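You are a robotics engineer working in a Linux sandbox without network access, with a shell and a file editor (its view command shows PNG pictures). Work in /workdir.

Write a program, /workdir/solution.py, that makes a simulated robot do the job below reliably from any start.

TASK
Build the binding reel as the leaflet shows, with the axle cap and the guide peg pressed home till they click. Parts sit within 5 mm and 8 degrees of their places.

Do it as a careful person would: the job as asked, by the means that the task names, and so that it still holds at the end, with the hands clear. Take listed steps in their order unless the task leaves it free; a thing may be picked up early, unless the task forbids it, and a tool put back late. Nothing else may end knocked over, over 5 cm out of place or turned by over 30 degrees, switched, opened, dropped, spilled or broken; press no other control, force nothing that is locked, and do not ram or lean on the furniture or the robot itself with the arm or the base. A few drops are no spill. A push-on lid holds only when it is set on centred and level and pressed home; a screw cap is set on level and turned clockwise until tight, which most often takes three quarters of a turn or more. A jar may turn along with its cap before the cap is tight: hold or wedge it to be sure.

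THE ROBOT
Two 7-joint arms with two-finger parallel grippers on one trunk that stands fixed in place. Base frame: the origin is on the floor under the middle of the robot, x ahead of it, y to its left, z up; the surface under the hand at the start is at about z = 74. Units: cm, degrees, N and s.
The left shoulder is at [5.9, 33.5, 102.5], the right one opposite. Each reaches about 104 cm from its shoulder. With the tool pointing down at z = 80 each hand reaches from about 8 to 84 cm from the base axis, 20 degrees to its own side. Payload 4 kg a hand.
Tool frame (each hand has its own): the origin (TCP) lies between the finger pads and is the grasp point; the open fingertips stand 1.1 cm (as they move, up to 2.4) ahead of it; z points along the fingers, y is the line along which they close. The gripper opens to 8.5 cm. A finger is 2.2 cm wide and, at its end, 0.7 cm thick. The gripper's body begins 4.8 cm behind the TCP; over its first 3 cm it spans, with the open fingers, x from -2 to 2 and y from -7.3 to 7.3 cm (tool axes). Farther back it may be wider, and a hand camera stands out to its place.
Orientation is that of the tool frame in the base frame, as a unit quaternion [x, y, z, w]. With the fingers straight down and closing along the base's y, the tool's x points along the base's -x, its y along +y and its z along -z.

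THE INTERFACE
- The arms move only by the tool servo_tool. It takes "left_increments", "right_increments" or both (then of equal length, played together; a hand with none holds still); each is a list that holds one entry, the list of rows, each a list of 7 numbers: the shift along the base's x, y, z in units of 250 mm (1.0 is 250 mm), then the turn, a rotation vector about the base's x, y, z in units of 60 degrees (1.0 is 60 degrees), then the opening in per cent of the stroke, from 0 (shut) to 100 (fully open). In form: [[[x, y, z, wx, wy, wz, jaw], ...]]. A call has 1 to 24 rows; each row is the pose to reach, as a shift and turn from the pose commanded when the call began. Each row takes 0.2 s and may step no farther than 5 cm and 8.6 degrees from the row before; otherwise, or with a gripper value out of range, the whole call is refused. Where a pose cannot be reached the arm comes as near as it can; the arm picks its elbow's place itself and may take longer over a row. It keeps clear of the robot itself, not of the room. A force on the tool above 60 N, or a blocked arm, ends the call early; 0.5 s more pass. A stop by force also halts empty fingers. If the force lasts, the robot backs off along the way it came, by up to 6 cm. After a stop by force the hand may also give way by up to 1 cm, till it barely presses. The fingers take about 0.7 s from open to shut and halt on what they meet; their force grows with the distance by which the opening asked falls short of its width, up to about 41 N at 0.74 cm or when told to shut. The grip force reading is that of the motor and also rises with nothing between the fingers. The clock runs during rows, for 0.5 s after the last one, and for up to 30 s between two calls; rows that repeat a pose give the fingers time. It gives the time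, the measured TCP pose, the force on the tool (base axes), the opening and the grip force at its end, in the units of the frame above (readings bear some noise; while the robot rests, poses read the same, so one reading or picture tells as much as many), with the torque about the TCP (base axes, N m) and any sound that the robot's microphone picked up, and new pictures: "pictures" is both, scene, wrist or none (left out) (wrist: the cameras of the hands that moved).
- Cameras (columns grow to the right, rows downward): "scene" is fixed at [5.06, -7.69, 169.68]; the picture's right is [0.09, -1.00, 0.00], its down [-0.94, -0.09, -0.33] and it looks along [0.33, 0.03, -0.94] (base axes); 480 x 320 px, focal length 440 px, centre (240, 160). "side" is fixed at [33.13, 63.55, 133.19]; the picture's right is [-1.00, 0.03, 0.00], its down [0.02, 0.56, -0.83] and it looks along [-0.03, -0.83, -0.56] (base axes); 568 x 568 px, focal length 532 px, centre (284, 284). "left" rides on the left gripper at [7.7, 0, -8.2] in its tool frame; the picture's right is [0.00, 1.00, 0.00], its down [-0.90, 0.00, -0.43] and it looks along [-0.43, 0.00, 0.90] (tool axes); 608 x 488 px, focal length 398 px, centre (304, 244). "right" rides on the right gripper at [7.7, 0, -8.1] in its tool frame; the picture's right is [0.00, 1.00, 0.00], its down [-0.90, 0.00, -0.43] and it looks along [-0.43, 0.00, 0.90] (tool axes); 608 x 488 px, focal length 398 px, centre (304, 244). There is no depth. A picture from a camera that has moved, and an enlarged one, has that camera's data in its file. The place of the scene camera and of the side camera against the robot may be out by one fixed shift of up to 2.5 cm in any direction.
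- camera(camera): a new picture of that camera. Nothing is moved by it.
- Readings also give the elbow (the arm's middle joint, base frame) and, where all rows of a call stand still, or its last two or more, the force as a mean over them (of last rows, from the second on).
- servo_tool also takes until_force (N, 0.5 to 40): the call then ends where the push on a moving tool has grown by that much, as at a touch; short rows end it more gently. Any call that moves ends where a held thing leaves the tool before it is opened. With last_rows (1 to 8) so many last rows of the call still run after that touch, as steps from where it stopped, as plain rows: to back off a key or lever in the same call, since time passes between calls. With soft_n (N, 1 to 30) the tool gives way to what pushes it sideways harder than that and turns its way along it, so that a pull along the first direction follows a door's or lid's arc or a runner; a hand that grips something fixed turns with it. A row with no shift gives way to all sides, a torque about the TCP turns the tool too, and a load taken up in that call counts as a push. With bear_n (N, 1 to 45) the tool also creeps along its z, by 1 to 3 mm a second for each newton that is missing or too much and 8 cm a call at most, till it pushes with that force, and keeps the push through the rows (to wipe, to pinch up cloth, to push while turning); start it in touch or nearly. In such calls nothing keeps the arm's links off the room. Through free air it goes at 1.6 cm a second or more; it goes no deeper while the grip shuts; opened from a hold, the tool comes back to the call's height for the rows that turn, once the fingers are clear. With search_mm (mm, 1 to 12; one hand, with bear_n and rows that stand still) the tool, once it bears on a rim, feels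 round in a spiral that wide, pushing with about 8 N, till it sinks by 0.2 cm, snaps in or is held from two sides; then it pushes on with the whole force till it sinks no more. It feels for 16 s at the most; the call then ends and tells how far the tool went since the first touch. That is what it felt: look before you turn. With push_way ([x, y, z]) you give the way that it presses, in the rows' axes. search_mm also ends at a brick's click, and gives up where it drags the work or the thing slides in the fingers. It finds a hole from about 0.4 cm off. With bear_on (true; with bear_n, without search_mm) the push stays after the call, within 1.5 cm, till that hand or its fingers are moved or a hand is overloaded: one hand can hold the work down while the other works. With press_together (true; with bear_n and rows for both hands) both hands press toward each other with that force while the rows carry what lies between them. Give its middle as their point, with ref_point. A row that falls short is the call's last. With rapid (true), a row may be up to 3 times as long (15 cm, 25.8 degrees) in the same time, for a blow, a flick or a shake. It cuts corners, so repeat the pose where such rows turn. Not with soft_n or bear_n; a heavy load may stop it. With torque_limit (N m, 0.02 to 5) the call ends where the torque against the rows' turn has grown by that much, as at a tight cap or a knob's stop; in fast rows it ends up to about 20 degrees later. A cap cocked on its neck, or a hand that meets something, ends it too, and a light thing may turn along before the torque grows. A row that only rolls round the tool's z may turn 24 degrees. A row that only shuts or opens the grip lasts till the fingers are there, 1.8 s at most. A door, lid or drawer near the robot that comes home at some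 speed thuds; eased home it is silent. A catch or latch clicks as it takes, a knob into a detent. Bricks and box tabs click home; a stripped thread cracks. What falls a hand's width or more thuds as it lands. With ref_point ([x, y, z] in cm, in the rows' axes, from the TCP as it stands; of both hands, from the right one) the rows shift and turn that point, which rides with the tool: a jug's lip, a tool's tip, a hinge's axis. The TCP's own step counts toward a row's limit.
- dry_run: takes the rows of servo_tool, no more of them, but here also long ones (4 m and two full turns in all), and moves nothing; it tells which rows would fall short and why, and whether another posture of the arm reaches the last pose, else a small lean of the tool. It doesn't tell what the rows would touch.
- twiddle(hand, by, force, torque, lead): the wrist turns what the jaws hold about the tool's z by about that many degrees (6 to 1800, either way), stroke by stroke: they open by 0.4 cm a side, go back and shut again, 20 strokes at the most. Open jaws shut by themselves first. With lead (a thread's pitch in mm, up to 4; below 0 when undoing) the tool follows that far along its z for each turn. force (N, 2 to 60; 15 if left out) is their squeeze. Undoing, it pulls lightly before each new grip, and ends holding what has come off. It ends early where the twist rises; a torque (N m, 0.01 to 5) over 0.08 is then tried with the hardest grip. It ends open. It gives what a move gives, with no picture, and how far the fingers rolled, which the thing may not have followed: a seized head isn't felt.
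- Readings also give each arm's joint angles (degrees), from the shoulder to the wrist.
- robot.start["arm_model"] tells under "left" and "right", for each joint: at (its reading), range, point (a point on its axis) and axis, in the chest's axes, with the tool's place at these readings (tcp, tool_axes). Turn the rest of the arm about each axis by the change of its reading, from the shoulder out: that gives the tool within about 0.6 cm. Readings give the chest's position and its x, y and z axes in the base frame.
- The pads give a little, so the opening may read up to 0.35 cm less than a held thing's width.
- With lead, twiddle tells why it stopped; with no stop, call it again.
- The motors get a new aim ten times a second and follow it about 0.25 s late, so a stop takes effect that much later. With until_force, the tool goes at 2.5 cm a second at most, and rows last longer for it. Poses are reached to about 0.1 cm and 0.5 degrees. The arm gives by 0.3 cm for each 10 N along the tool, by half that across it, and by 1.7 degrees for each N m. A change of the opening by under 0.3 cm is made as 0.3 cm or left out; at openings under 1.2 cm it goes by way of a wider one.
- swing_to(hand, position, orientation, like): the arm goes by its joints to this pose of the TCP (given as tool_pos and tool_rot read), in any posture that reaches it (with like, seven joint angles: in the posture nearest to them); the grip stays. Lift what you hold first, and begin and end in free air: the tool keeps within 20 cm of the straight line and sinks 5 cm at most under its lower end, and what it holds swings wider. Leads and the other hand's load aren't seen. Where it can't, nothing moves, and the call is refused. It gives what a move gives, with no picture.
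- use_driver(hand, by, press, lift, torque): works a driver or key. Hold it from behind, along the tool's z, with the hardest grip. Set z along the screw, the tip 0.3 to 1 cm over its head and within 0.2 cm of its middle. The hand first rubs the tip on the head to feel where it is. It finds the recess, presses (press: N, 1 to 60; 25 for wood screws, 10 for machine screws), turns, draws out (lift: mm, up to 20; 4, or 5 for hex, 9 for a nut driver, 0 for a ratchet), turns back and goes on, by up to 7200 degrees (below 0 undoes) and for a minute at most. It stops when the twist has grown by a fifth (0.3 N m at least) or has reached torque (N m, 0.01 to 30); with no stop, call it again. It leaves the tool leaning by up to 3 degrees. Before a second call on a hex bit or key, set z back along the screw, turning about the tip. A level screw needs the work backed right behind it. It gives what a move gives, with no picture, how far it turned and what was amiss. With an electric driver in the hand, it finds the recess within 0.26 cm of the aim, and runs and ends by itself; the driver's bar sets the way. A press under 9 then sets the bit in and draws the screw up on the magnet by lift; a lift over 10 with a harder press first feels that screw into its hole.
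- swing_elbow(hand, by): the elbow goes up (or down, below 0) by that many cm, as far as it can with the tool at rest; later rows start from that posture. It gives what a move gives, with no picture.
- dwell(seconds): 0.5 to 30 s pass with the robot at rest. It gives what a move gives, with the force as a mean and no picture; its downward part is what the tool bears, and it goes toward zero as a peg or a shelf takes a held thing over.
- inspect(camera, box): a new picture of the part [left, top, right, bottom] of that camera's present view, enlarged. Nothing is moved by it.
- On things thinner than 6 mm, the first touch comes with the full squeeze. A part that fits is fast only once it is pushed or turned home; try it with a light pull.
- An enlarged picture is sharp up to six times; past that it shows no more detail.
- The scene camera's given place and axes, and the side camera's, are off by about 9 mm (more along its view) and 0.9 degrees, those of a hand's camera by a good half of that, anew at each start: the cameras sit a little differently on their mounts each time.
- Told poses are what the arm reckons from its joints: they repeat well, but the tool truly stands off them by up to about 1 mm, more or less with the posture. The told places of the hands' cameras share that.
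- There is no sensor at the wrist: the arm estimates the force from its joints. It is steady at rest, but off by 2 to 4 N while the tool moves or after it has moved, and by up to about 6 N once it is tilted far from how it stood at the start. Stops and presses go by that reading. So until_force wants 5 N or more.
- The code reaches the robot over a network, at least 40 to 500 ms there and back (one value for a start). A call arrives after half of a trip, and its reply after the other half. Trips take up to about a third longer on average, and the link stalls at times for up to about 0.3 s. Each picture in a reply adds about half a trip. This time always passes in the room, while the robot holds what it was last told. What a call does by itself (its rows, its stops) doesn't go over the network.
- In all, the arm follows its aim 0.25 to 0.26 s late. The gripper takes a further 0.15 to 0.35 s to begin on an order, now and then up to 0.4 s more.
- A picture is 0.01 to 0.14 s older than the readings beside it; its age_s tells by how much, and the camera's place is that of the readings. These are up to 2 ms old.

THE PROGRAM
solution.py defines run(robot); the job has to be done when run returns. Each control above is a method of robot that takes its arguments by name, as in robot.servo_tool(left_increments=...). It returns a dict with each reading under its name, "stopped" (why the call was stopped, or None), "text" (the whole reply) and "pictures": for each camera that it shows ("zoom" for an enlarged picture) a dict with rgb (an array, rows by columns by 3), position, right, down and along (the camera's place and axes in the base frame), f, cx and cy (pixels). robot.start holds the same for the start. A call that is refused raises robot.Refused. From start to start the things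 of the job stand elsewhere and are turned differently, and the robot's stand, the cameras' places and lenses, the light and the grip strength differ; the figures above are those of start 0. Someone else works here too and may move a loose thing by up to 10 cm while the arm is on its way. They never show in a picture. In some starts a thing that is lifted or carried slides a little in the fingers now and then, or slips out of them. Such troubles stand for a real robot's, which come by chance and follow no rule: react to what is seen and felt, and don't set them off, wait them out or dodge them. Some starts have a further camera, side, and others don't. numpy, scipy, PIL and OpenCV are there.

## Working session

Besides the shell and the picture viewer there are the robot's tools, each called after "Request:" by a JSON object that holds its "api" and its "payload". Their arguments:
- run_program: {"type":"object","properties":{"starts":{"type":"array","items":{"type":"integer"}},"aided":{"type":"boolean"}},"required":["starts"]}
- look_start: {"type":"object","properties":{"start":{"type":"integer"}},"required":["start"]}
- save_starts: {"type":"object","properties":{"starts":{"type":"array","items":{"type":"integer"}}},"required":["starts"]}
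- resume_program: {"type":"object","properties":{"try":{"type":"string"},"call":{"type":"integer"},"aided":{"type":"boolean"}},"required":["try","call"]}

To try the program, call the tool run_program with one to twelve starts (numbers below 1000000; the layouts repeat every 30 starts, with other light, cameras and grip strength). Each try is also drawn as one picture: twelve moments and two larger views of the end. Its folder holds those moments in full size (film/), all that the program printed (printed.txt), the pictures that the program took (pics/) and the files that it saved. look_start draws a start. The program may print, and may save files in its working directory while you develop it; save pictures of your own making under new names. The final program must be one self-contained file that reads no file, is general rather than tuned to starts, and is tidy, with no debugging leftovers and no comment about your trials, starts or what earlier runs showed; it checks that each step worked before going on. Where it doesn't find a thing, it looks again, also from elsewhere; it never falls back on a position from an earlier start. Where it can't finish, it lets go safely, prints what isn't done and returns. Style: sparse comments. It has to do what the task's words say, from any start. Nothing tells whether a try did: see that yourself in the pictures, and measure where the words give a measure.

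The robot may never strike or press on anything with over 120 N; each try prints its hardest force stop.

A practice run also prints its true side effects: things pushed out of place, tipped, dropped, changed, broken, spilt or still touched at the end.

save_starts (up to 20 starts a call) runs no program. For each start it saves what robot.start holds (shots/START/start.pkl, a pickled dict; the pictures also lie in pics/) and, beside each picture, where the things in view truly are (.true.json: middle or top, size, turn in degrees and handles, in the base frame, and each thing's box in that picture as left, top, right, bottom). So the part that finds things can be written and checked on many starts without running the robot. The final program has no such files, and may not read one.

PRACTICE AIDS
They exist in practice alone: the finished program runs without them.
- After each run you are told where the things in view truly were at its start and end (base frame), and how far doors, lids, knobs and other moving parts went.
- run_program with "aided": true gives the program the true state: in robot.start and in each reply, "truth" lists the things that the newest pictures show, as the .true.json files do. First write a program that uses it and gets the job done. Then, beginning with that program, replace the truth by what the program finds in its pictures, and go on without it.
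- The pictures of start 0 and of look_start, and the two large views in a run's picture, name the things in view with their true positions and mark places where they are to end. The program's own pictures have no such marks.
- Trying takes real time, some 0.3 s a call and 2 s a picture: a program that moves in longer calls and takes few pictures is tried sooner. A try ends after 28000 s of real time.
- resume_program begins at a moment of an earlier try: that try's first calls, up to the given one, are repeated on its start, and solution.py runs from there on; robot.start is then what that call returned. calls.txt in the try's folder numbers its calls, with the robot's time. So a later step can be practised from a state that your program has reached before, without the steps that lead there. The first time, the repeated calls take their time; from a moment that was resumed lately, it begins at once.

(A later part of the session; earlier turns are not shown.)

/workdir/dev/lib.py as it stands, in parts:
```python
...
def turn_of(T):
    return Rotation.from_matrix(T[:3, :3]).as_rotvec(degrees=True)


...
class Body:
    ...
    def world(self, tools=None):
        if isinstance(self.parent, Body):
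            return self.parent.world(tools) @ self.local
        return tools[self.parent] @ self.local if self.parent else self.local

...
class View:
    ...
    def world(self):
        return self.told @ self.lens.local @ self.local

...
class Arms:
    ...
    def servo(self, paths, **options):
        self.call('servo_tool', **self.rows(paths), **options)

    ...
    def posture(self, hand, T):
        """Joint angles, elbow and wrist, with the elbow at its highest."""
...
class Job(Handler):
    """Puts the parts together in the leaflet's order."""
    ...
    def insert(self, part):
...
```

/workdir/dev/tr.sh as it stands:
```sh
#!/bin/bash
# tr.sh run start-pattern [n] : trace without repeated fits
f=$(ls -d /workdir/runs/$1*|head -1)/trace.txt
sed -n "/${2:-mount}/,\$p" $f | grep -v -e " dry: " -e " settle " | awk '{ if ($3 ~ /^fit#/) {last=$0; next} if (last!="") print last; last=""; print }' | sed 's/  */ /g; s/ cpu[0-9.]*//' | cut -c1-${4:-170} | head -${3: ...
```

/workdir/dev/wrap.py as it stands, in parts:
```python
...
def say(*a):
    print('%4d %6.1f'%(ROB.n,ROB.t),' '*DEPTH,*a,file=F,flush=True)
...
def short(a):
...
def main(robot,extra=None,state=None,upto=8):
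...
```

Request:
{"api": "run_program", "payload": {"starts": [5,6,9,10,11,13,14,15], "aided": true}}

```text
start 5: the program ran to its end; ended at 633 s after 493 calls; force stops 0; side effects: none; picture: runs/025_start5/film.png
truly, at the start (base frame, cm): reel base middle [57.0, -2.8, 76.1], turned -92.0 degrees; reel upright middle [60.0, -21.1, 80.8], turned -92.0 degrees; reel upright middle [59.8, -26.7, 80.8], turned -92.0 degrees; crank axle middle [44.0, -22.0, 79.0], turned -90.0 degrees; reel disc middle [61.3, 21.0, 79.6], turned 1.0 degrees; reel disc middle [61.2, 17.0, 79.6], turned 1.0 degrees; coral binding roll middle [45.3, 22.5, 78.3], turned 62.0 degrees; axle cap middle [45.1, 14.5, 76.8], turned 167.0 degrees; guide peg middle [42.7, 2.6, 79.0], turned -92.0 degrees; axle rest middle [44.0, -20.5, 78.0], turned -92.0 degrees; upright holder middle [59.9, -23.9, 75.6], turned -92.0 degrees; roll rest middle [45.2, 18.5, 75.3], turned -92.0 degrees; disc holder middle [61.2, 19.0, 76.1], turned -92.0 degrees; blue project board middle [52.1, -1.7, 74.4], turned -92.0 degrees; peg holder middle [42.7, 2.6, 75.8], turned -92.0 degrees; binding reel leaflet middle [82.0, -3.9, 87.3], turned -89.0 degrees
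truly, at the end (base frame, cm): reel base middle [57.1, -2.9, 76.1], turned -92.0 degrees; reel upright middle [57.0, -4.8, 81.0], turned -92.0 degrees; reel upright middle [56.9, -10.3, 81.0], turned -92.0 degrees; crank axle middle [57.0, -6.5, 82.7], turned 124.0 degrees; reel disc middle [57.2, -0.1, 84.5], turned -2.0 degrees; reel disc middle [57.1, -3.9, 84.5], turned 178.0 degrees; coral binding roll middle [57.2, -2.0, 84.5], turned -2.0 degrees; axle cap middle [57.3, 1.4, 84.5], turned 159.0 degrees; guide peg middle [51.4, 1.8, 79.6], turned -92.0 degrees; axle rest middle [44.0, -20.5, 78.0], turned -92.0 degrees; roll rest middle [45.2, 18.5, 75.3], turned -92.0 degrees; upright holder middle [59.9, -23.9, 75.6], turned -92.0 degrees; disc holder middle [61.2, 19.0, 76.1], turned -92.0 degrees; peg holder middle [42.7, 2.6, 75.8], turned -92.0 degrees; blue project board middle [52.1, -1.7, 74.4], turned -92.0 degrees
calls 493 t 633 real 1222 cpu 65 done 8

start 6: the program ran to its end; ended at 840 s after 672 calls; force stops 0; side effects: none; picture: runs/025_start6/film.png
truly, at the start (base frame, cm): reel base middle [58.1, -15.2, 76.1], turned -90.0 degrees; reel upright middle [61.7, -33.3, 80.8], turned -90.0 degrees; reel upright middle [61.7, -38.9, 80.8], turned -90.0 degrees; crank axle middle [45.7, -34.7, 79.0], turned -88.0 degrees; reel disc middle [61.5, 8.9, 79.6], turned 3.0 degrees; reel disc middle [61.5, 4.9, 79.6], turned 3.0 degrees; coral binding roll middle [45.5, 9.8, 78.3], turned 64.0 degrees; axle cap middle [45.5, 1.8, 76.8], turned 169.0 degrees; guide peg middle [43.6, -10.2, 79.0], turned -90.0 degrees; axle rest middle [45.7, -33.2, 78.0], turned -90.0 degrees; roll rest middle [45.5, 5.8, 75.3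], turned -90.0 degrees; disc holder middle [61.5, 6.9, 76.1], turned -90.0 degrees; upright holder middle [61.7, -36.1, 75.6], turned -90.0 degrees; blue project board middle [53.1, -14.2, 74.4], turned -90.0 degrees; peg holder middle [43.6, -10.2, 75.8], turned -90.0 degrees; binding reel leaflet middle [82.7, -8.4, 87.3], turned -97.0 degrees
truly, at the end (base frame, cm): reel base middle [58.1, -15.1, 76.1], turned -90.0 degrees; reel upright middle [58.1, -17.1, 81.0], turned -90.0 degrees; reel upright middle [58.1, -22.6, 81.0], turned -90.0 degrees; crank axle middle [58.1, -18.8, 82.7], turned 32.0 degrees; reel disc middle [58.1, -12.4, 84.5], turned 180.0 degrees; reel disc middle [58.1, -16.2, 84.5], turned 179.0 degrees; coral binding roll middle [58.1, -14.3, 84.5], turned 179.0 degrees; axle cap middle [58.1, -10.9, 84.5], turned 179.0 degrees; guide peg middle [52.3, -10.7, 79.6], turned -74.0 degrees; axle rest middle [45.7, -33.2, 78.0], turned -90.0 degrees; roll rest middle [45.5, 5.8, 75.3], turned -90.0 degrees; disc holder middle [61.5, 6.9, 76.1], turned -90.0 degrees; upright holder middle [61.7, -36.1, 75.6], turned -90.0 degrees; peg holder middle [43.5, -10.2, 75.8], turned -90.0 degrees; blue project board middle [53.1, -14.2, 74.4], turned -90.0 degrees
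Trying again: the upright slipped from the fingers
calls 672 t 840 real 1679 cpu 105 done 8

start 9: the program ran to its end; ended at 884 s after 773 calls; force stops 0; side effects: none; picture: runs/025_start9/film.png
truly, at the start (base frame, cm): reel base middle [58.1, 7.5, 76.1], turned -89.0 degrees; reel upright middle [61.9, -10.7, 80.8], turned -89.0 degrees; reel upright middle [62.0, -16.3, 80.8], turned -89.0 degrees; crank axle middle [45.9, -12.3, 79.0], turned -88.0 degrees; reel disc middle [61.2, 31.5, 79.6], turned 4.0 degrees; reel disc middle [61.2, 27.5, 79.6], turned 3.0 degrees; coral binding roll middle [45.1, 32.2, 78.3], turned 65.0 degrees; axle cap middle [45.3, 24.2, 76.8], turned 170.0 degrees; guide peg middle [43.5, 12.2, 79.0], turned -89.0 degrees; axle rest middle [45.9, -10.8, 78.0], turned -89.0 degrees; roll rest middle [45.2, 28.2, 75.3], turned -89.0 degrees; disc holder middle [61.2, 29.5, 76.1], turned -89.0 degrees; upright holder middle [61.9, -13.5, 75.6], turned -89.0 degrees; blue project board middle [53.1, 8.4, 74.4], turned -89.0 degrees; peg holder middle [43.5, 12.2, 75.8], turned -89.0 degrees
truly, at the end (base frame, cm): reel base middle [58.1, 7.5, 76.1], turned -89.0 degrees; reel upright middle [58.1, 5.5, 81.0], turned -89.0 degrees; reel upright middle [58.2, 0.1, 81.0], turned -89.0 degrees; crank axle middle [58.1, 3.8, 82.7], turned 82.0 degrees; reel disc middle [61.2, 31.5, 79.7], turned -19.0 degrees; reel disc middle [58.1, 6.4, 84.5], turned 9.0 degrees; coral binding roll middle [44.6, 33.1, 78.4], turned -179.0 degrees; axle cap middle [45.3, 24.2, 76.8], turned 176.0 degrees; guide peg middle [43.5, 12.2, 79.0], turned -89.0 degrees; axle rest middle [45.9, -10.8, 78.0], turned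 -89.0 degrees; roll rest middle [45.2, 28.2, 75.3], turned -89.0 degrees; disc holder middle [61.2, 29.5, 76.1], turned -89.0 degrees; upright holder middle [61.9, -13.5, 75.6], turned -89.0 degrees; peg holder middle [43.5, 12.2, 75.8], turned -89.0 degrees; blue project board middle [53.1, 8.4, 74.4], turned -89.0 degrees
Trying again: the upright slipped from the fingers
Trying again: the upright slipped from the fingers
Trying again: the axle slipped from the fingers
Trying again: the axle slipped from the fingers
Trying again: the axle cannot be reached for a push
Trying again: the axle cannot be reached for a push
Trying again: the axle cannot be reached for a push
Trying again: the axle cannot be reached for a push
Trying again: the axle cannot be reached for a push
Trying again: the axle cannot be reached for a push
Trying again: the axle cannot be reached for a push
Not done: the axle cannot be reached for a push. Not fitted: roll, disc, cap, peg
calls 773 t 884 real 1429 cpu 169 done 4

start 10: the program ran to its end; ended at 734 s after 595 calls; force stops 0; side effects: none; picture: runs/025_start10/film.png
truly, at the start (base frame, cm): reel base middle [46.5, 12.1, 76.1], turned -90.0 degrees; reel upright middle [50.1, -6.0, 80.8], turned -90.0 degrees; reel upright middle [50.1, -11.6, 80.8], turned -90.0 degrees; crank axle middle [34.1, -7.4, 79.0], turned -89.0 degrees; reel disc middle [49.9, 36.2, 79.6], turned 3.0 degrees; reel disc middle [49.9, 32.2, 79.6], turned 2.0 degrees; coral binding roll middle [33.9, 37.1, 78.3], turned 64.0 degrees; axle cap middle [33.9, 29.1, 76.8], turned 169.0 degrees; guide peg middle [32.0, 17.1, 79.0], turned -90.0 degrees; disc holder middle [49.9, 34.2, 76.1], turned -90.0 degrees; axle rest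 middle [34.1, -5.9, 78.0], turned -90.0 degrees; roll rest middle [33.9, 33.1, 75.3], turned -90.0 degrees; upright holder middle [50.1, -8.8, 75.6], turned -90.0 degrees; blue project board middle [41.5, 13.1, 74.4], turned -90.0 degrees; peg holder middle [32.0, 17.1, 75.8], turned -90.0 degrees; binding reel leaflet middle [70.3, 2.4, 87.3], turned -85.0 degrees
truly, at the end (base frame, cm): reel base middle [46.5, 12.2, 76.1], turned -90.0 degrees; reel upright middle [46.5, 10.2, 81.0], turned -90.0 degrees; reel upright middle [46.5, 4.8, 81.0], turned -90.0 degrees; crank axle middle [46.8, 8.5, 82.7], turned 179.0 degrees; reel disc middle [46.5, 15.0, 84.5], turned 178.0 degrees; reel disc middle [46.5, 11.1, 84.5], turned 180.0 degrees; coral binding roll middle [46.5, 13.0, 84.5], turned -180.0 degrees; axle cap middle [46.5, 16.5, 84.5], turned 87.0 degrees; guide peg middle [40.7, 16.6, 79.6], turned -109.0 degrees; axle rest middle [34.1, -5.9, 78.0], turned -90.0 degrees; roll rest middle [33.9, 33.1, 75.3], turned -90.0 degrees; disc holder middle [49.9, 34.1, 76.1], turned -90.0 degrees; upright holder middle [50.1, -8.8, 75.6], turned -90.0 degrees; peg holder middle [32.0, 17.1, 75.8], turned -90.0 degrees; blue project board middle [41.5, 13.1, 74.4], turned -90.0 degrees; binding reel leaflet middle [70.3, 2.4, 87.3], turned -85.0 degrees
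Trying again: the axle slipped from the fingers
Trying again: the axle is not seen where it should be
Trying again: the disc slipped from the fingers
Trying again: the disc slipped from the fingers
Trying again: the roll slipped from the fingers
calls 595 t 734 real 1211 cpu 114 done 8

start 11: the program ran to its end; ended at 1055 s after 713 calls; force stops 0; side effects: none; picture: runs/025_start11/film.png
truly, at the start (base frame, cm): reel base middle [45.8, 1.9, 76.1], turned -90.0 degrees; reel upright middle [49.3, -16.3, 80.8], turned -90.0 degrees; reel upright middle [49.3, -21.9, 80.8], turned -90.0 degrees; crank axle middle [33.3, -17.6, 79.0], turned -89.0 degrees; reel disc middle [49.4, 25.9, 79.6], turned 3.0 degrees; reel disc middle [49.4, 21.9, 79.6], turned 2.0 degrees; coral binding roll middle [33.4, 26.9, 78.3], turned 64.0 degrees; axle cap middle [33.4, 18.9, 76.8], turned 169.0 degrees; guide peg middle [31.3, 6.9, 79.0], turned -90.0 degrees; disc holder middle [49.4, 23.9, 76.1], turned -90.0 degrees; upright holder middle [49.3, -19.1, 75.6], turned -90.0 degrees; axle rest middle [33.3, -16.1, 78.0], turned -90.0 degrees; roll rest middle [33.4, 22.9, 75.3], turned -90.0 degrees; blue project board middle [40.8, 2.9, 74.4], turned -90.0 degrees; peg holder middle [31.3, 6.9, 75.8], turned -90.0 degrees; binding reel leaflet middle [70.8, 6.0, 87.3], turned -96.0 degrees
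truly, at the end (base frame, cm): reel base middle [45.9, 1.8, 76.1], turned -90.0 degrees; reel upright middle [45.9, -0.2, 81.0], turned -90.0 degrees; reel upright middle [45.9, -5.6, 81.0], turned -90.0 degrees; crank axle middle [46.0, -1.8, 82.7], turned 178.0 degrees; reel disc middle [45.8, 4.6, 84.5], turned 3.0 degrees; reel disc middle [45.9, 0.8, 84.5], turned 6.0 degrees; coral binding roll middle [45.9, 2.7, 84.5], turned 0.0 degrees; axle cap middle [38.3, 14.5, 76.0], turned 2.0 degrees; guide peg middle [31.4, 6.9, 79.0], turned -90.0 degrees; axle rest middle [33.3, -16.2, 78.0], turned -90.0 degrees; roll rest middle [32.3, 22.6, 75.3], turned -90.0 degrees; upright holder middle [49.4, -19.2, 75.6], turned -90.0 degrees; disc holder middle [49.4, 23.8, 76.1], turned -90.0 degrees; peg holder middle [31.4, 6.9, 75.8], turned -90.0 degrees; blue project board middle [40.9, 2.8, 74.4], turned -90.0 degrees
Trying again: the upright slipped from the fingers
Trying again: the upright is not to be found
Trying again: the right hand fell short of its way. 
Trying again: the roll slipped from the fingers
Trying again: the cap slipped from the fingers
Trying again: the right hand fell short of its way. stopped in row 8 (right hand): the arm was blocked (forearm on something outside); the commanded pose is now the measured one
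Trying again: the right hand fell short of its way. stopped in row 2 (right hand): the arm was blocked (forearm on something outside); the commanded pose is now the measured one
Trying again: the right hand fell short of its way. stopped in row 2 (right hand): the arm was blocked (forearm on something outside); the commanded pose is now the measured one
Trying again: the right hand fell short of its way. stopped in row 2 (right hand): the arm was blocked (forearm on something outside); the commanded pose is now the measured one
Trying again: the right hand fell short of its way. stopped in row 2 (right hand): the arm was blocked (forearm on something outside); the commanded pose is now the measured one
Trying again: the right hand fell short of its way. stopped in row 2 (right hand): the arm was blocked (forearm on something outside); the commanded pose is now the measured one
Not done: the right hand fell short of its way. stopped in row 2 (right hand): the arm was blocked (forearm on something outside); the commanded pose is now the measured one. Not fitted: cap, peg
The hands are not clear: the right hand fell short of its way. stopped in row 2 (right hand): the arm was blocked (upper arm on something outside); the commanded pose is now the measured one
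The hands are not clear: the right hand fell short of its way. stopped in row 2 (right hand): the arm was blocked (upper arm on something outside); the commanded pose is now the measured one
The hands are not clear: the right hand fell short of its way. stopped in row 2 (right hand): the arm was blocked (upper arm on something outside); the commanded pose is now the measured one
calls 713 t 1054 real 1576 cpu 134 done 6

start 13: the program ran to its end; ended at 1276 s after 921 calls; force stops 0; side effects: none; picture: runs/025_start13/film.png
truly, at the start (base frame, cm): reel base middle [48.1, -6.3, 76.1], turned -90.0 degrees; reel upright middle [51.6, -24.5, 80.8], turned -90.0 degrees; reel upright middle [51.6, -30.1, 80.8], turned -90.0 degrees; crank axle middle [35.6, -25.8, 79.0], turned -89.0 degrees; reel disc middle [51.5, 17.7, 79.6], turned 3.0 degrees; reel disc middle [51.5, 13.7, 79.6], turned 2.0 degrees; coral binding roll middle [35.5, 18.7, 78.3], turned 64.0 degrees; axle cap middle [35.5, 10.7, 76.8], turned 169.0 degrees; guide peg middle [33.5, -1.3, 79.0], turned -90.0 degrees; upright holder middle [51.6, -27.3, 75.6], turned -90.0 degrees; axle rest middle [35.6, -24.3, 78.0], turned -90.0 degrees; disc holder middle [51.5, 15.7, 76.1], turned -90.0 degrees; blue project board middle [43.1, -5.3, 74.4], turned -90.0 degrees; roll rest middle [35.5, 14.7, 75.3], turned -90.0 degrees; binding reel leaflet middle [74.5, -3.4, 87.3], turned -101.0 degrees; peg holder middle [33.5, -1.3, 75.8], turned -90.0 degrees
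truly, at the end (base frame, cm): reel base middle [48.0, -6.3, 76.1], turned -90.0 degrees; reel upright middle [48.0, -8.3, 81.0], turned -90.0 degrees; reel upright middle [48.1, -13.8, 81.0], turned -90.0 degrees; crank axle middle [48.1, -10.0, 82.7], turned 155.0 degrees; reel disc middle [48.1, -3.5, 84.5], turned 1.0 degrees; reel disc middle [48.1, -7.4, 84.5], turned 179.0 degrees; coral binding roll middle [48.1, -5.5, 84.5], turned 180.0 degrees; axle cap middle [48.1, -2.1, 84.5], turned 0.0 degrees; guide peg middle [38.5, -1.7, 76.9], turned -87.0 degrees; axle rest middle [35.5, -24.3, 78.0], turned -90.0 degrees; roll rest middle [35.5, 14.7, 75.3], turned -90.0 degrees; disc holder middle [51.5, 15.7, 76.1], turned -90.0 degrees; upright holder middle [51.7, -27.1, 75.6], turned -88.0 degrees; peg holder middle [33.3, -1.3, 75.8], turned -90.0 degrees; blue project board middle [43.1, -5.3, 74.4], turned -90.0 degrees
Trying again: the upright slipped from the fingers
Trying again: the roll slipped from the fingers
Trying again: the cap slipped from the fingers
Trying again: there is no grip on the cap
Trying again: there is no grip on the cap
Trying again: the peg slipped from the fingers
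Trying again: the left hand has no free way
Trying again: the left hand has no free way
Trying again: the left hand has no free way
Trying again: the left hand has no free way
Trying again: the left hand has no free way
Trying again: the left hand has no free way
Not done: the left hand has no free way. Not fitted: peg
calls 921 t 1276 real 2019 cpu 205 done 7

start 14: the program ran to its end; ended at 716 s after 694 calls; force stops 0; side effects: none; picture: runs/025_start14/film.png
truly, at the start (base frame, cm): reel base middle [53.3, 0.9, 76.1], turned -89.0 degrees; reel upright middle [57.0, -17.2, 80.8], turned -89.0 degrees; reel upright middle [57.0, -22.8, 80.8], turned -89.0 degrees; crank axle middle [41.0, -18.7, 79.0], turned -88.0 degrees; reel disc middle [56.5, 25.0, 79.6], turned 3.0 degrees; reel disc middle [56.6, 21.0, 79.6], turned 3.0 degrees; coral binding roll middle [40.5, 25.8, 78.3], turned 64.0 degrees; axle cap middle [40.6, 17.8, 76.8], turned 169.0 degrees; guide peg middle [38.7, 5.8, 79.0], turned -89.0 degrees; disc holder middle [56.5, 23.0, 76.1], turned -89.0 degrees; roll rest middle [40.6, 21.8, 75.3], turned -89.0 degrees; axle rest middle [41.0, -17.2, 78.0], turned -89.0 degrees; peg holder middle [38.7, 5.8, 75.8], turned -89.0 degrees; upright holder middle [57.0, -20.0, 75.6], turned -89.0 degrees; blue project board middle [48.3, 1.9, 74.4], turned -89.0 degrees; binding reel leaflet middle [78.9, -10.2, 87.3], turned -88.0 degrees
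truly, at the end (base frame, cm): reel base middle [53.3, 0.9, 76.1], turned -89.0 degrees; reel upright middle [53.3, -1.1, 81.0], turned -89.0 degrees; reel upright middle [53.3, -6.6, 81.0], turned -89.0 degrees; crank axle middle [53.3, -2.9, 82.7], turned 55.0 degrees; reel disc middle [53.2, 3.6, 84.5], turned 2.0 degrees; reel disc middle [53.3, -0.2, 84.5], turned 2.0 degrees; coral binding roll middle [53.2, 1.7, 84.5], turned -179.0 degrees; axle cap middle [53.1, 5.1, 84.5], turned 179.0 degrees; guide peg middle [47.4, 5.3, 79.6], turned -112.0 degrees; axle rest middle [40.9, -17.2, 78.0], turned -89.0 degrees; roll rest middle [40.6, 21.8, 75.3], turned -89.0 degrees; disc holder middle [56.5, 23.0, 76.1], turned -89.0 degrees; upright holder middle [57.0, -20.0, 75.6], turned -90.0 degrees; peg holder middle [38.7, 5.8, 75.8], turned -89.0 degrees; blue project board middle [48.3, 1.9, 74.4], turned -89.0 degrees; binding reel leaflet middle [78.9, -10.2, 87.3], turned -88.0 degrees
Trying again: the axle slipped from the fingers
Trying again: the cap slipped from the fingers
Trying again: the peg slipped from the fingers
calls 694 t 716 real 1391 cpu 116 done 8

start 15: the program ran to its end; ended at 581 s after 511 calls; force stops 0; side effects: none; picture: runs/025_start15/film.png
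truly, at the start (base frame, cm): reel base middle [46.8, -2.1, 76.1], turned -88.0 degrees; reel upright middle [50.9, -20.2, 80.8], turned -88.0 degrees; reel upright middle [51.0, -25.8, 80.8], turned -88.0 degrees; crank axle middle [34.9, -22.0, 79.0], turned -87.0 degrees; reel disc middle [49.5, 22.0, 79.6], turned 4.0 degrees; reel disc middle [49.6, 18.0, 79.6], turned 4.0 degrees; coral binding roll middle [33.5, 22.5, 78.3], turned 66.0 degrees; axle cap middle [33.7, 14.5, 76.8], turned 171.0 degrees; guide peg middle [32.1, 2.4, 79.0], turned -88.0 degrees; upright holder middle [51.0, -23.0, 75.6], turned -88.0 degrees; axle rest middle [34.9, -20.5, 78.0], turned -88.0 degrees; disc holder middle [49.6, 20.0, 76.1], turned -88.0 degrees; blue project board middle [41.8, -1.3, 74.4], turned -88.0 degrees; roll rest middle [33.6, 18.5, 75.3], turned -88.0 degrees; peg holder middle [32.1, 2.4, 75.8], turned -88.0 degrees; binding reel leaflet middle [74.9, 5.4, 87.3], turned -103.0 degrees
truly, at the end (base frame, cm): reel base middle [46.8, -2.1, 76.1], turned -88.0 degrees; reel upright middle [46.9, -4.1, 81.0], turned -88.0 degrees; reel upright middle [47.0, -9.5, 81.0], turned -88.0 degrees; crank axle middle [47.1, -5.7, 82.7], turned 179.0 degrees; reel disc middle [46.8, 0.6, 84.5], turned 8.0 degrees; reel disc middle [46.9, -3.2, 84.5], turned 178.0 degrees; coral binding roll middle [46.8, -1.3, 84.5], turned -180.0 degrees; axle cap middle [46.8, 2.2, 84.5], turned 16.0 degrees; guide peg middle [40.8, 2.2, 79.6], turned -88.0 degrees; axle rest middle [34.9, -20.5, 78.0], turned -88.0 degrees; roll rest middle [33.7, 18.5, 75.3], turned -88.0 degrees; disc holder middle [49.6, 20.0, 76.1], turned -88.0 degrees; upright holder middle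 [50.9, -23.0, 75.6], turned -88.0 degrees; peg holder middle [32.1, 2.4, 75.8], turned -88.0 degrees; blue project board middle [41.8, -1.3, 74.4], turned -88.0 degrees
Trying again: the disc slipped from the fingers
calls 511 t 581 real 1093 cpu 74 done 8
```

```bash
cd /workdir; for s in 6 9 10 11 13 14 15; do echo == $s; grep -E "INJECT|found|!!" runs/025_start$s/trace.txt | sed 's/  */ /g; s/Trouble the //; s/| truth//' | awk '{k=$3$4$5$6; if (k!=l) print; l=k}' | cut -d' ' -f2,4- | cut -c1-190 | head -16; done
```

```text
== 6
92 !! upright slipped from the fingers
234 found upright [ 59.02 -26.43 80.54] x [ 0.01 -1. 0. ] z [-0. 0. 1.]  [([58.1, -17.2, 81.0], -90.0, 0), ([59.0, -26.4, 80.4], -89.0, 0)]
== 9
51 INJECT drop upright P[13.9 7.3 3.8] lean180 cam0
53 !! upright slipped from the fingers
78 found upright [60.56 -5.52 80.54] x [ 0.01 -1. 0.02] z [-0.01 0.02 1. ]  [([60.6, -5.4, 80.4], -90.0, 0), ([62.0, -16.3, 80.8], -89.0, 0)]
122 INJECT drop upright P[12.2 5.8 4.2] lean180 cam0
124 !! upright slipped from the fingers
145 found upright [59.01 -3.68 80.53] x [-0.02 1. -0.01] z [-0. 0.01 1. ]  [([58.1, 5.5, 81.0], -89.0, 0), ([59.1, -3.7, 80.4], -89.0, 0)]
195 INJECT drop axle P[11.8 -1.1 12.2] lean172 cam0
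197 !! axle slipped from the fingers
229 found axle [ 53.57 -12.05 75.77] x [ 0.31 -0.95 0.06] z [0.95 0.31 0.06]  [([53.6, -12.0, 75.6], 19.0, 92)]
251 !! axle slipped from the fingers
282 found axle [ 52.67 -11.64 75.72] x [ 0.2 -0.98 0.05] z [0.98 0.21 0.04]  [([52.8, -11.6, 75.6], 12.0, 92)]
460 !! axle cannot be reached for a push
523 found roll [45.01 32.2 78.55] x [-0.01 1. -0. ] z [-0.14 -0.01 -0.99]  [([45.2, 32.4, 78.3], 89.0, 90)]
546 !! axle cannot be reached for a push
609 found roll [45.21 32.65 78.73] x [ 0. 1. -0.] z [-0.04 -0. -1. ]  [([45.2, 32.7, 78.4], 180.0, 90)]
628 !! axle cannot be reached for a push
== 10
49 INJECT drop upright P[10.2 6.6 4. ] lean180 cam0
81 INJECT drop upright P[23.1 8.2 3.5] lean180 cam0
119 INJECT drop axle P[11.1 5. 11.2] lean180 cam-0
121 !! axle slipped from the fingers
145 found axle [43.64 -7.2 75.66] x [-0.47 -0.88 0.04] z [-0.88 0.47 0.05]  [([43.6, -7.1, 75.6], 151.0, 92)]
228 !! axle is not seen where it should be
256 found axle [46.4 8.19 82.77] x [ 0.01 -1. -0.01] z [-0. -0.01 1. ]  [([46.5, 8.2, 82.7], -130.0, 90)]
268 !! disc slipped from the fingers
289 found disc [49.94 32.12 79.88] x [-0. 1. -0.] z [ 0.84 0. -0.54]  [([49.9, 36.2, 79.7], 5.0, 90), ([49.9, 32.1, 79.6], 24.0, 90)]
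304 !! disc slipped from the fingers
325 found disc [49.87 32.14 79.94] x [ 0.02 -1. 0. ] z [-0.02 0. 1. ]  [([49.9, 36.2, 79.7], 167.0, 90), ([49.9, 32.1, 79.6], 24.0, 90)]
377 INJECT drop roll P[-15.1 -0.6 7.8] lean173 cam-0
379 !! roll slipped from the fingers
402 found roll [39.71 27.9 77.64] x [ 0.05 -1. -0. ] z [0.26 0.01 0.97]  [([39.8, 27.8, 77.6], -177.0, 90)]
== 11
75 INJECT drop upright P[17.4 7. 3.9] lean180 cam0
80 !! upright slipped from the fingers
258 !! upright is not to be found
258 found upright [ 44.53 -11.24 78.59] x [-0.98 -0.09 -0.2 ] z [ 0.05 0.79 -0.61]  [([45.9, -0.1, 81.0], -90.0, 0), ([46.4, -10.3, 77.7], -90.0, 83)]
333 found upright [ 46.38 -10.34 77.74] x [ 0. -0.13 0.99] z [-0.11 0.99 0.13]  [([45.9, -0.1, 81.0], -90.0, 0), ([46.4, -10.3, 77.7], -90.0, 83)]
359 !! right hand fell short of its way. 
536 INJECT drop roll P[-19.5 -4. 6.5] lean169 cam0
538 !! roll slipped from the fingers
560 found roll [37.75 21.23 77.74] x [-0.09 1. -0. ] z [-0.87 -0.08 0.49]  [([37.6, 21.3, 77.6], 5.0, 90)]
657 INJECT drop cap P[-11.7 -2.5 6.2] lean180 cam-1
659 !! cap slipped from the fingers
667 !! right hand fell short of its way. stopped in row 8 (right hand): the arm was blocked (forearm on something outside); the commanded pose is now the measured one
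== 13
47 !! upright slipped from the fingers
69 found upright [ 51.71 -25.26 80.87] x [ 0.03 -0.99 -0.16] z [ 0. -0.16 0.99]  [([51.7, -25.2, 80.8], -88.0, 10), ([51.8, -29.9, 80.8], -88.0, 0)]
296 INJECT drop roll P[-8.9 3.9 9.4] lean178 cam-0
298 !! roll slipped from the fingers
321 found roll [46.95 3.43 80.31] x [ 0. -1. 0.03] z [-0.3 -0.03 -0.95]  [([46.8, 3.5, 80.2], 176.0, 92)]
411 INJECT drop cap P[-14. -4.7 4.7] lean180 cam0
413 !! cap slipped from the fingers
438 found cap [51.5 4.78 76.09] x [-0.72 0.02 0.7 ] z [-0.12 0.98 -0.15]  [([51.4, 4.9, 76.0], -9.0, 90)]
438 !! Trouble there is no grip on the cap
459 found cap [51.33 4.93 76.09] x [0.15 0.99 0. ] z [-0.09 0.02 -1. ]  [([51.4, 4.9, 76.0], -9.0, 90)]
459 !! Trouble there is no grip on the cap
479 found cap [51.48 4.85 76.44] x [-0.15 -0.99 0.01] z [-0.09 0.01 -1. ]  [([51.4, 4.9, 76.0], -9.0, 90)]
577 INJECT drop peg P[-4. -7.7 6.8] lean89 cam32
579 !! peg slipped from the fingers
602 found peg [38.66 -1.69 77.09] x [-0.84 0.05 -0.54] z [ 0.13 -0.95 -0.29]  [([38.7, -1.6, 77.0], -87.0, 57)]
643 !! left hand has no free way
== 14
135 INJECT drop axle P[11.8 -4. 12. ] lean174 cam0
137 !! axle slipped from the fingers
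171 found axle [ 45.75 -15.53 75.71] x [ 0.44 -0.9 0.05] z [0.9 0.44 0.05]  [([45.8, -15.4, 75.6], 26.0, 92)]
367 INJECT drop cap P[-7.7 3.5 9. ] lean180 cam-1
369 !! cap slipped from the fingers
402 found cap [51.7 9.35 78.71] x [ 0.01 -1. -0.01] z [-0.17 -0.01 0.99]  [([51.9, 9.3, 78.6], 1.0, 90)]
597 INJECT drop peg P[-3.6 -0.9 5.7] lean90 cam31
599 !! peg slipped from the fingers
623 found peg [47.33 5.45 81.13] x [-0.02 -0.02 -1. ] z [ 0.81 -0.59 -0. ]  [([47.5, 5.4, 80.8], -90.0, 1)]
== 15
49 INJECT drop upright P[17.5 8.1 3.5] lean180 cam-0
247 INJECT drop disc P[-13.6 7. 8.7] lean180 cam-0
249 !! disc slipped from the fingers
271 found disc [48.22 12.37 79.18] x [ 0.03 -1. 0. ] z [-0.68 -0.02 0.74]  [([49.5, 22.0, 79.7], 156.0, 90), ([48.3, 12.3, 79.3], 2.0, 90)]
```

```bash
cd /workdir; cat > dev/st.py <<'EOF'
"""load(run,n) -> Job from a checkpoint, with a stand-in robot"""
import sys,glob,pickle
sys.path.insert(0,'/workdir/dev')
from lib import *
import lib
np.set_printoptions(precision=2,suppress=True,linewidth=200)
class R:
    class Refused(Exception): pass
    def dry_run(s,**k): return {'text':''}
def states(run): return sorted(int(f.split('state')[-1][:-4]) for f in glob.glob(f'/workdir/runs/{run}/fits/state*.pkl'))
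def load(run,n):
    d,start=pickle.load(open(f'/workdir/runs/{run}/fits/state{n}.pkl','rb'))
    j=Job.__new__(Job); j.__dict__.update(d); j.robot=R(); j.robot.start=start; return j
def six(T): return np.r_[T[:3,3],turn_of(T)]
EOF
python3 - <<'EOF'
import sys; sys.path.insert(0,'/workdir/dev')
from st import *
for s in (5,6,9,10,11,13,14,15):
    r=f'025_start{s}'; j=load(r,states(r)[0]); print(s,six(j.board.local)[:3],six(j.lenses['left'].local),six(j.lenses['right'].local), j.base.world()[:3,3])
EOF
dev/tr.sh 025_start11 "^ 657" 26 250; dev/tr.sh 025_start11 "^ 333" 14 330
```

```text
5 [52.1  -1.75 74.82] [ 0.2   0.06 -0.29 -0.07  0.4  -0.05] [-0.09 -0.25 -1.34  0.54 -0.07  0.31] [57.05 -2.88 74.82]
6 [ 53.06 -14.25  74.93] [-0.1  -0.08  0.4  -0.35  0.15 -0.97] [ 0.08  0.08 -0.4  -0.92  0.08 -0.38] [ 58.04 -15.17  74.93]
9 [53.    8.32 74.91] [-0.17 -0.27  0.21 -0.24  0.29  0.1 ] [ 0.59 -0.13 -0.61 -0.18  0.06 -0.14] [58.03  7.45 74.91]
10 [41.48 13.08 74.89] [-0.1   0.34 -0.45  0.16 -0.08  0.56] [-0.03 -0.02 -0.25 -0.03 -0.07 -0.61] [46.49 12.17 74.89]
11 [40.85  2.77 74.99] [ 0.02  0.07 -0.49  0.59 -0.17  0.08] [ 0.28  0.15 -0.06  0.35  0.17 -0.02] [45.84  1.81 74.99]
13 [43.04 -5.39 74.91] [ 0.16  0.28  0.14 -0.13  0.13  0.29] [-0.27 -0.02 -0.63  0.19 -0.02  0.14] [48.05 -6.37 74.91]
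14 [48.23  1.8  74.93] [ 0.18  0.54  0.3  -0.19  0.3  -0.05] [-0.54 -0.14 -1.45 -0.13  0.12  0.07] [53.23  0.88 74.93]
15 [41.75 -1.34 74.72] [-0.72 -0.   -0.32 -0.2   0.31 -0.24] [-0.17  0.33  0.11  0.34 -0.04 -0.27] [46.77 -2.12 74.72]
 657 993.1 INJECT drop cap P[-11.7 -2.5 6.2] lean180 cam-1
 659 996.5 !! Trouble the cap slipped from the fingers
 659 996.5 free_hands
 660 998.5 release
 662 1002.2 park left
 665 1008.1 park -> True
 665 1008.1 park right
 667 1012.0 stop: stopped in row 8 (right hand): the arm was blocked (forearm on something outside); the commanded pose is now t
 667 1012.0 !! Trouble the right hand fell short of its way. stopped in row 8 (right hand): the arm was blocked (forearm on something outside); the commanded pose is now the measured one
 667 1012.0 follow failed: from [ -5.2 43.7 -99.9 111.3 72.3 75.2 -114.8] to P[30. -4.8 29. ] lean0 cam90 [ 12. 1. 0. 107. 0. 72. -12.] at P[23.1 -5. 28.9] lean5 cam92 [ -33.8 52.8 -118.7 107.1 49.3 97.7 -84.5] other P[-30. -4.9 29.1] lean0 cam90
 668 1012.0 dry {'stopped': None, 'every row is in reach': '', 'truth': [{'name': 'reel base', 'centre': [45.9, 1.8, 76.1], 'size': [20.0, 15.0, 2.6], 'yaw': -90.0, 'tilt': 0, 'foot_top_z': [74.8, 77.4]}, {'name': 'reel upright', 'centre': [45.9, -0.
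 668 1012.0 free_hands
 668 1012.0 park left
 670 1014.5 park -> True
 670 1014.5 park right
 672 1016.4 stop: stopped in row 2 (right hand): the arm was blocked (forearm on something outside); the commanded pose is now t
 672 1016.4 !! Trouble the right hand fell short of its way. stopped in row 2 (right hand): the arm was blocked (forearm on something outside); the commanded pose is now the measured one
 672 1016.4 follow failed: from [ -34. 52.9 -118.8 107.1 49.3 97.7 -84.5] to P[30. -4.8 29. ] lean0 cam90 [ 12. 1. 0. 107. 0. 72. -12.] at P[24.7 -5.1 28.9] lean4 cam92 [ -35.9 53.2 -119.1 107. 48.5 99. -82.9] other P[-30. -4.9 28.9] lean0 cam90
 673 1016.4 dry {'stopped': None, 'every row is in reach': '', 'truth': [{'name': 'reel base', 'centre': [45.9, 1.8, 76.1], 'size': [20.0, 15.0, 2.6], 'yaw': -90.0, 'tilt': 0, 'foot_top_z': [74.8, 77.4]}, {'name': 'reel upright', 'centre': [45.9, -0.
 673 1016.4 free_hands
 673 1016.4 park left
 675 1018.7 park -> True
 675 1018.7 park right
 677 1021.4 stop: stopped in row 2 (right hand): the arm was blocked (forearm on something outside); the commanded pose is now t
 677 1021.4 !! Trouble the right hand fell short of its way. stopped in row 2 (right hand): the arm was blocked (forearm on something outside); the commanded pose is now the measured one
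 677 1021.4 follow failed: from [ -35.9 53.2 -119. 107. 48.5 99. -82.9] to P[30. -4.8 29. ] lean0 cam90 [ 12. 1. 0. 107. 0. 72. -12.] at P[24.3 -5.3 29.1] lean3 cam93 [ -34.3 52.3 -117.7 105.8 47.7 99.6 -81.9] other P[-29.9 -4.9 29.1] lean0 cam90
 333 454.1 fit#191 upright:0.99/141 | 
 333 454.1 trace upright . . -> (0.99 P[18.6 6.2 2. ] lean98 cam0)
 333 454.1 found upright [ 46.38 -10.34 77.74] x [ 0. -0.13 0.99] z [-0.11 0.99 0.13] | truth [([45.9, -0.1, 81.0], -90.0, 0), ([46.4, -10.3, 77.7], -90.0, 83)]
 333 454.1 mount upright
 333 454.1 fetch upright
 333 454.1 plan upright P[18.6 6.2 2. ] lean98 cam0 . (0 1.12 4.05) -> plan(right c1.5 w5.0)
 333 454.1 take upright plan(right c1.5 w5.0)
 334 460.7 park left
 336 465.0 park -> True
 338 469.0 travel right P[ 6.1 4.6 13.4] lean22 cam6 j [ 74 52 54 78 -20 76 -108] elbow y -4 8s
 339 469.0 fit#193 upright:1.00/33 | spot[-0.13 -0.05 0. 0. 0. -0.01]
 339 469.0 refit spot . -> True
 339 469.0 fit#194 upright:1.00/33 | 
 341 474.6 servo {'until_force': 9} r [8.21 0. 5.41] F[-2. -0. 4.]
```

```bash
cd /workdir; grep -c swing_elbow runs/025_*/calls.txt runs/024_*/calls.txt | tr '\n' ' '; echo; grep swing_ runs/025_start11/calls.txt | tr '\n' ';'; echo; grep -E "travel right|follow failed|watch [a-z]+$" runs/025_start11/trace.txt | sed 's/  */ /g' | sed -n '12,50p' | grep -v watch | cut -c1-220; python3 - <<'EOF'
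import sys; sys.path.insert(0,'/workdir/dev')
from st import *
r='025_start11'
for n in states(r):
    j=load(r,n); print(n,[(j.joints[h].round().astype(int).tolist(), j.posture(h,j.tools[h])[0].round().astype(int).tolist()) for h in ['right']], (j.elbows['right']-j.posture('right',j.tools['right'])[1]).round())
EOF
```

```text
runs/025_start10/calls.txt:5 runs/025_start11/calls.txt:1 runs/025_start13/calls.txt:0 runs/025_start14/calls.txt:0 runs/025_start15/calls.txt:0 runs/025_start5/calls.txt:2 runs/025_start6/calls.txt:0 runs/025_start9/calls.txt:1 runs/024_start0/calls.txt:0 runs/024_start16/calls.txt:0 runs/024_start2/calls.txt:0 runs/024_start3/calls.txt:0 runs/024_start5/calls.txt:0 runs/024_start6/calls.txt:0 runs/024_start7/calls.txt:1 runs/024_start8/calls.txt:0 
3 12.5 s swing_to;4 22.5 s swing_to;420 580.3 s swing_to;655 990.4 s swing_elbow;
 359 499.3 follow failed: from [ 71.8 56.1 50.9 88.5 -24.8 60.9 -103.3] to P[9.4 5.2 9.7] lean21 cam6 [ 45. 43. 0. 85. 18. 65. -138.] at P[10.6 4.8 7.4] lean25 cam6 [ 72.8 56.6 53.1 85.6 -21.1 67.4 -105.5] other P[-7.8 1
 360 499.3 travel right P[10.4 5.2 14.2] lean62 cam0 j [ 73 57 53 86 -21 67 -106] elbow y -2 2s cpu0.2
 394 537.6 travel right P[10.5 5. 14.2] lean62 cam-0 j [ 10 44 19 118 -82 77 -19] elbow y -31 11s cpu0.2
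 423 586.1 travel right P[28.6 -6.3 15.6] lean17 cam-2 j [ 7 15 11 122 -22 54 -73] elbow y -35 14s cpu0.3
 435 608.1 travel right P[25.4 5. 10.7] lean15 cam-0 j [ 9 28 8 113 -29 42 -70] elbow y -33 6s cpu0.3
 482 680.7 travel right P[13.8 5. 11.5] lean10 cam180 j [ 7 32 -22 104 4 42 62] elbow y -34 12s cpu1.4
 512 731.1 travel right P[14. 5. 11.1] lean28 cam-0 j [ 9 31 -1 112 -45 41 -64] elbow y -33 6s cpu0.0
 583 869.5 travel right P[13.9 5.1 11.2] lean28 cam-0 j [ 13 31 4 113 -48 42 -62] elbow y -31 6s cpu0.0
 630 942.5 travel right P[13.5 5.2 11.4] lean20 cam0 j [ 22 30 10 109 -37 43 -76] elbow y -28 6s cpu0.0
 667 1012.0 follow failed: from [ -5.2 43.7 -99.9 111.3 72.3 75.2 -114.8] to P[30. -4.8 29. ] lean0 cam90 [ 12. 1. 0. 107. 0. 72. -12.] at P[23.1 -5. 28.9] lean5 cam92 [ -33.8 52.8 -118.7 107.1 49.3 97.7 -84.5] other P[-
 672 1016.4 follow failed: from [ -34. 52.9 -118.8 107.1 49.3 97.7 -84.5] to P[30. -4.8 29. ] lean0 cam90 [ 12. 1. 0. 107. 0. 72. -12.] at P[24.7 -5.1 28.9] lean4 cam92 [ -35.9 53.2 -119.1 107. 48.5 99. -82.9] other P[-3
 677 1021.4 follow failed: from [ -35.9 53.2 -119. 107. 48.5 99. -82.9] to P[30. -4.8 29. ] lean0 cam90 [ 12. 1. 0. 107. 0. 72. -12.] at P[24.3 -5.3 29.1] lean3 cam93 [ -34.3 52.3 -117.7 105.8 47.7 99.6 -81.9] other P[-2
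 682 1025.7 follow failed: from [ -34.3 52.3 -117.8 105.8 47.7 99.6 -81.9] to P[30. -4.8 29. ] lean0 cam90 [ 12. 1. 0. 107. 0. 72. -12.] at P[25.8 -5.2 29.1] lean2 cam93 [ -36.6 52.5 -118. 105.9 47.2 100.4 -80.4] other P
 687 1030.6 follow failed: from [ -36.6 52.5 -117.9 105.9 47.2 100.4 -80.4] to P[30. -4.8 29. ] lean0 cam90 [ 12. 1. 0. 107. 0. 72. -12.] at P[24.8 -5.4 29. ] lean1 cam94 [ -35.2 51. -115.9 105.2 46.2 99.1 -79.1] other P
 692 1034.7 follow failed: from [ -35.3 51.1 -116. 105.2 46.2 99.1 -79.1] to P[30. -4.8 29. ] lean0 cam90 [ 12. 1. 0. 107. 0. 72. -12.] at P[26.2 -5.3 29. ] lean1 cam93 [ -37.5 51.5 -116.5 105.4 46.1 100. -78. ] other P[
 697 1039.8 follow failed: from [ -37.5 51.5 -116.5 105.4 46.1 100. -78. ] to P[30. -4.8 29. ] lean0 cam90 [ 12. 1. 0. 107. 0. 72. -12.] at P[25.3 -5.3 29.1] lean1 cam94 [ -35.8 50.5 -114.9 104.5 45.6 99.4 -77.6] other P
 702 1044.9 follow failed: from [ -35.8 50.5 -114.9 104.5 45.6 99.4 -77.6] to P[30. -4.8 29. ] lean0 cam90 [ 12. 1. 0. 107. 0. 72. -12.] at P[25.4 -5.2 29.1] lean1 cam93 [ -36.3 49.8 -114.3 104.5 45.3 98.9 -77.6] other P
 707 1050.3 follow failed: from [ -36.3 49.8 -114.4 104.5 45.3 98.9 -77.6] to P[30. -4.8 29. ] lean0 cam90 [ 12. 1. 0. 107. 0. 72. -12.] at P[25.4 -5.5 29.3] lean1 cam94 [ -36.9 49. -114.7 104.9 44.9 98.3 -76.4] other P[
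 712 1054.4 follow failed: from [ -37. 49.1 -114.8 104.9 44.9 98.3 -76.4] to P[30. -4.8 29. ] lean0 cam90 [ 12. 1. 0. 107. 0. 72. -12.] at P[26.7 -5.3 29.3] lean1 cam93 [ -39. 49.4 -115.1 105.1 44.9 98.9 -75.7] other P[-
36 [([6, 1, -5, 107, 0, 72, -11], [12, 1, 0, 107, 0, 72, -12])] [-0. -0.  0.]
66 [([28, 36, -20, 82, 13, 64, 40], [40, 35, 0, 82, 1, 63, 49])] [ 4. -4. -0.]
80 [([21, 34, -18, 94, 12, 54, 47], [33, 33, 0, 94, 0, 54, 56])] [ 3. -4. -0.]
258 [([33, 8, 43, 136, -61, 43, -62], [-4, 7, 0, 135, -58, 37, -68])] [ 0.  3. -0.]
333 [([44, 10, 57, 136, -63, 47, -60], [-4, 7, 0, 134, -58, 37, -69])] [ 1.  6. -0.]
360 [([73, 57, 53, 86, -21, 67, -106], [45, 47, 0, 84, 21, 68, -141])] [-11.  12.  -6.]
390 [([73, 57, 53, 86, -21, 67, -106], [45, 47, 0, 83, 21, 68, -141])] [-11.  12.  -6.]
417 [([3, 46, 22, 116, -76, 81, -16], [-11, 45, 0, 116, -71, 67, -20])] [ 1.  7. -1.]
488 [([6, 27, -24, 101, 2, 49, 62], [23, 25, 0, 101, -12, 50, 74])] [ 3. -5. -1.]
523 [([9, 26, 2, 110, -40, 48, -68], [8, 26, 0, 110, -40, 47, -70])] [0. 0. 0.]
538 [([21, 34, 1, 52, -21, 98, -82], [21, 34, 0, 51, -20, 97, -83])] [-0. -0.  0.]
560 [([27, 63, -2, 46, -41, 93, -62], [28, 63, 0, 45, -42, 93, -62])] [ 0. -1.  0.]
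595 [([13, 26, 7, 111, -43, 49, -67], [8, 26, 0, 110, -40, 47, -70])] [-0.  1. -0.]
642 [([23, 25, 12, 106, -33, 50, -81], [15, 25, 0, 106, -26, 47, -88])] [-1.  2. -0.]
659 [([-5, 44, -100, 111, 72, 75, -115], [54, 7, 0, 112, 19, 36, -70])] [ 25.  -7. -11.]
668 [([-34, 53, -119, 107, 49, 98, -84], [23, 0, 0, 108, -1, 67, -20])] [ 27. -19. -16.]
673 [([-36, 53, -119, 107, 48, 99, -83], [21, 0, 0, 108, -1, 68, -18])] [ 26. -20. -16.]
678 [([-34, 52, -118, 106, 48, 100, -82], [22, 1, 0, 107, 0, 70, -19])] [ 26. -19. -16.]
683 [([-37, 52, -118, 106, 47, 100, -80], [20, 1, 0, 107, 0, 71, -17])] [ 25. -21. -16.]
688 [([-35, 51, -116, 105, 46, 99, -79], [22, 1, 0, 106, 0, 71, -18])] [ 25. -20. -15.]
693 [([-38, 52, -116, 105, 46, 100, -78], [19, 1, 0, 107, 0, 72, -16])] [ 24. -21. -15.]
698 [([-36, 50, -115, 104, 46, 99, -78], [21, 2, 0, 106, 1, 72, -17])] [ 24. -20. -15.]
703 [([-36, 50, -114, 104, 45, 99, -78], [21, 2, 0, 106, 1, 72, -19])] [ 23. -20. -14.]
708 [([-37, 49, -115, 105, 45, 98, -76], [21, 1, 0, 106, 1, 72, -18])] [ 23. -20. -14.]
```

```bash
cd /workdir; python3 - <<'EOF'
import cv2,glob,numpy as np
fs=sorted(glob.glob('runs/025_start11/film/*')); print(fs[-2:])
im=cv2.imread('runs/025_start11/film.png'); print(im.shape)
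cv2.imwrite('/tmp/m.png',im[400:])
EOF
```

```text
['runs/025_start11/film/10_942s.png', 'runs/025_start11/film/11_1055s.png']
(1000, 1280, 3)
```

View /tmp/m.png

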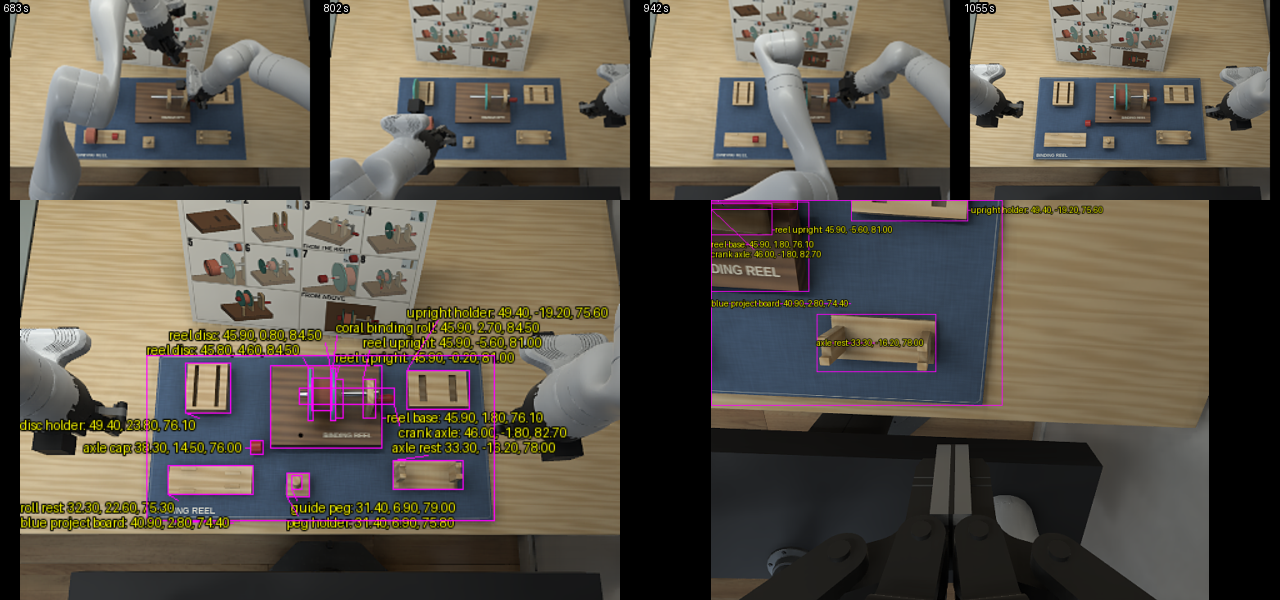

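```bash
cd /workdir; cat > solution.py <<'EOF'
import sys; sys.path.insert(0,'/workdir/dev')
import wrap
from lib import *
def extra(w):
    c0=Job.call
    def call(self,name,**k):
        c0(self,name,**k)
        h='right'
        if 'right_increments' in k or k.get('hand')==h:
            q,e,_=self.posture(h,self.tools[h]); w.say('   J',name[:9],self.joints[h].round().astype(int),q.round().astype(int),(self.elbows[h]-e).round(),w.short(self.tools[h]),w.ROB.last['text'][:90].replace('\n','|') if name!='servo_tool' else '')
    Job.call=call
    f0=Job.follow
    def follow(self,hand,path,**o):
        if hand=='right' and not o:
            for i in range(0,len(path),3): f0(self,hand,path[i:i+3])
            return True
        return f0(self,hand,path,**o)
    Job.follow=follow
    def carry(self,goal): raise SystemExit
    Job.carry=carry
def run(robot): wrap.main(robot,extra,('025_start11',642))
EOF
```

```text
(no output)
```

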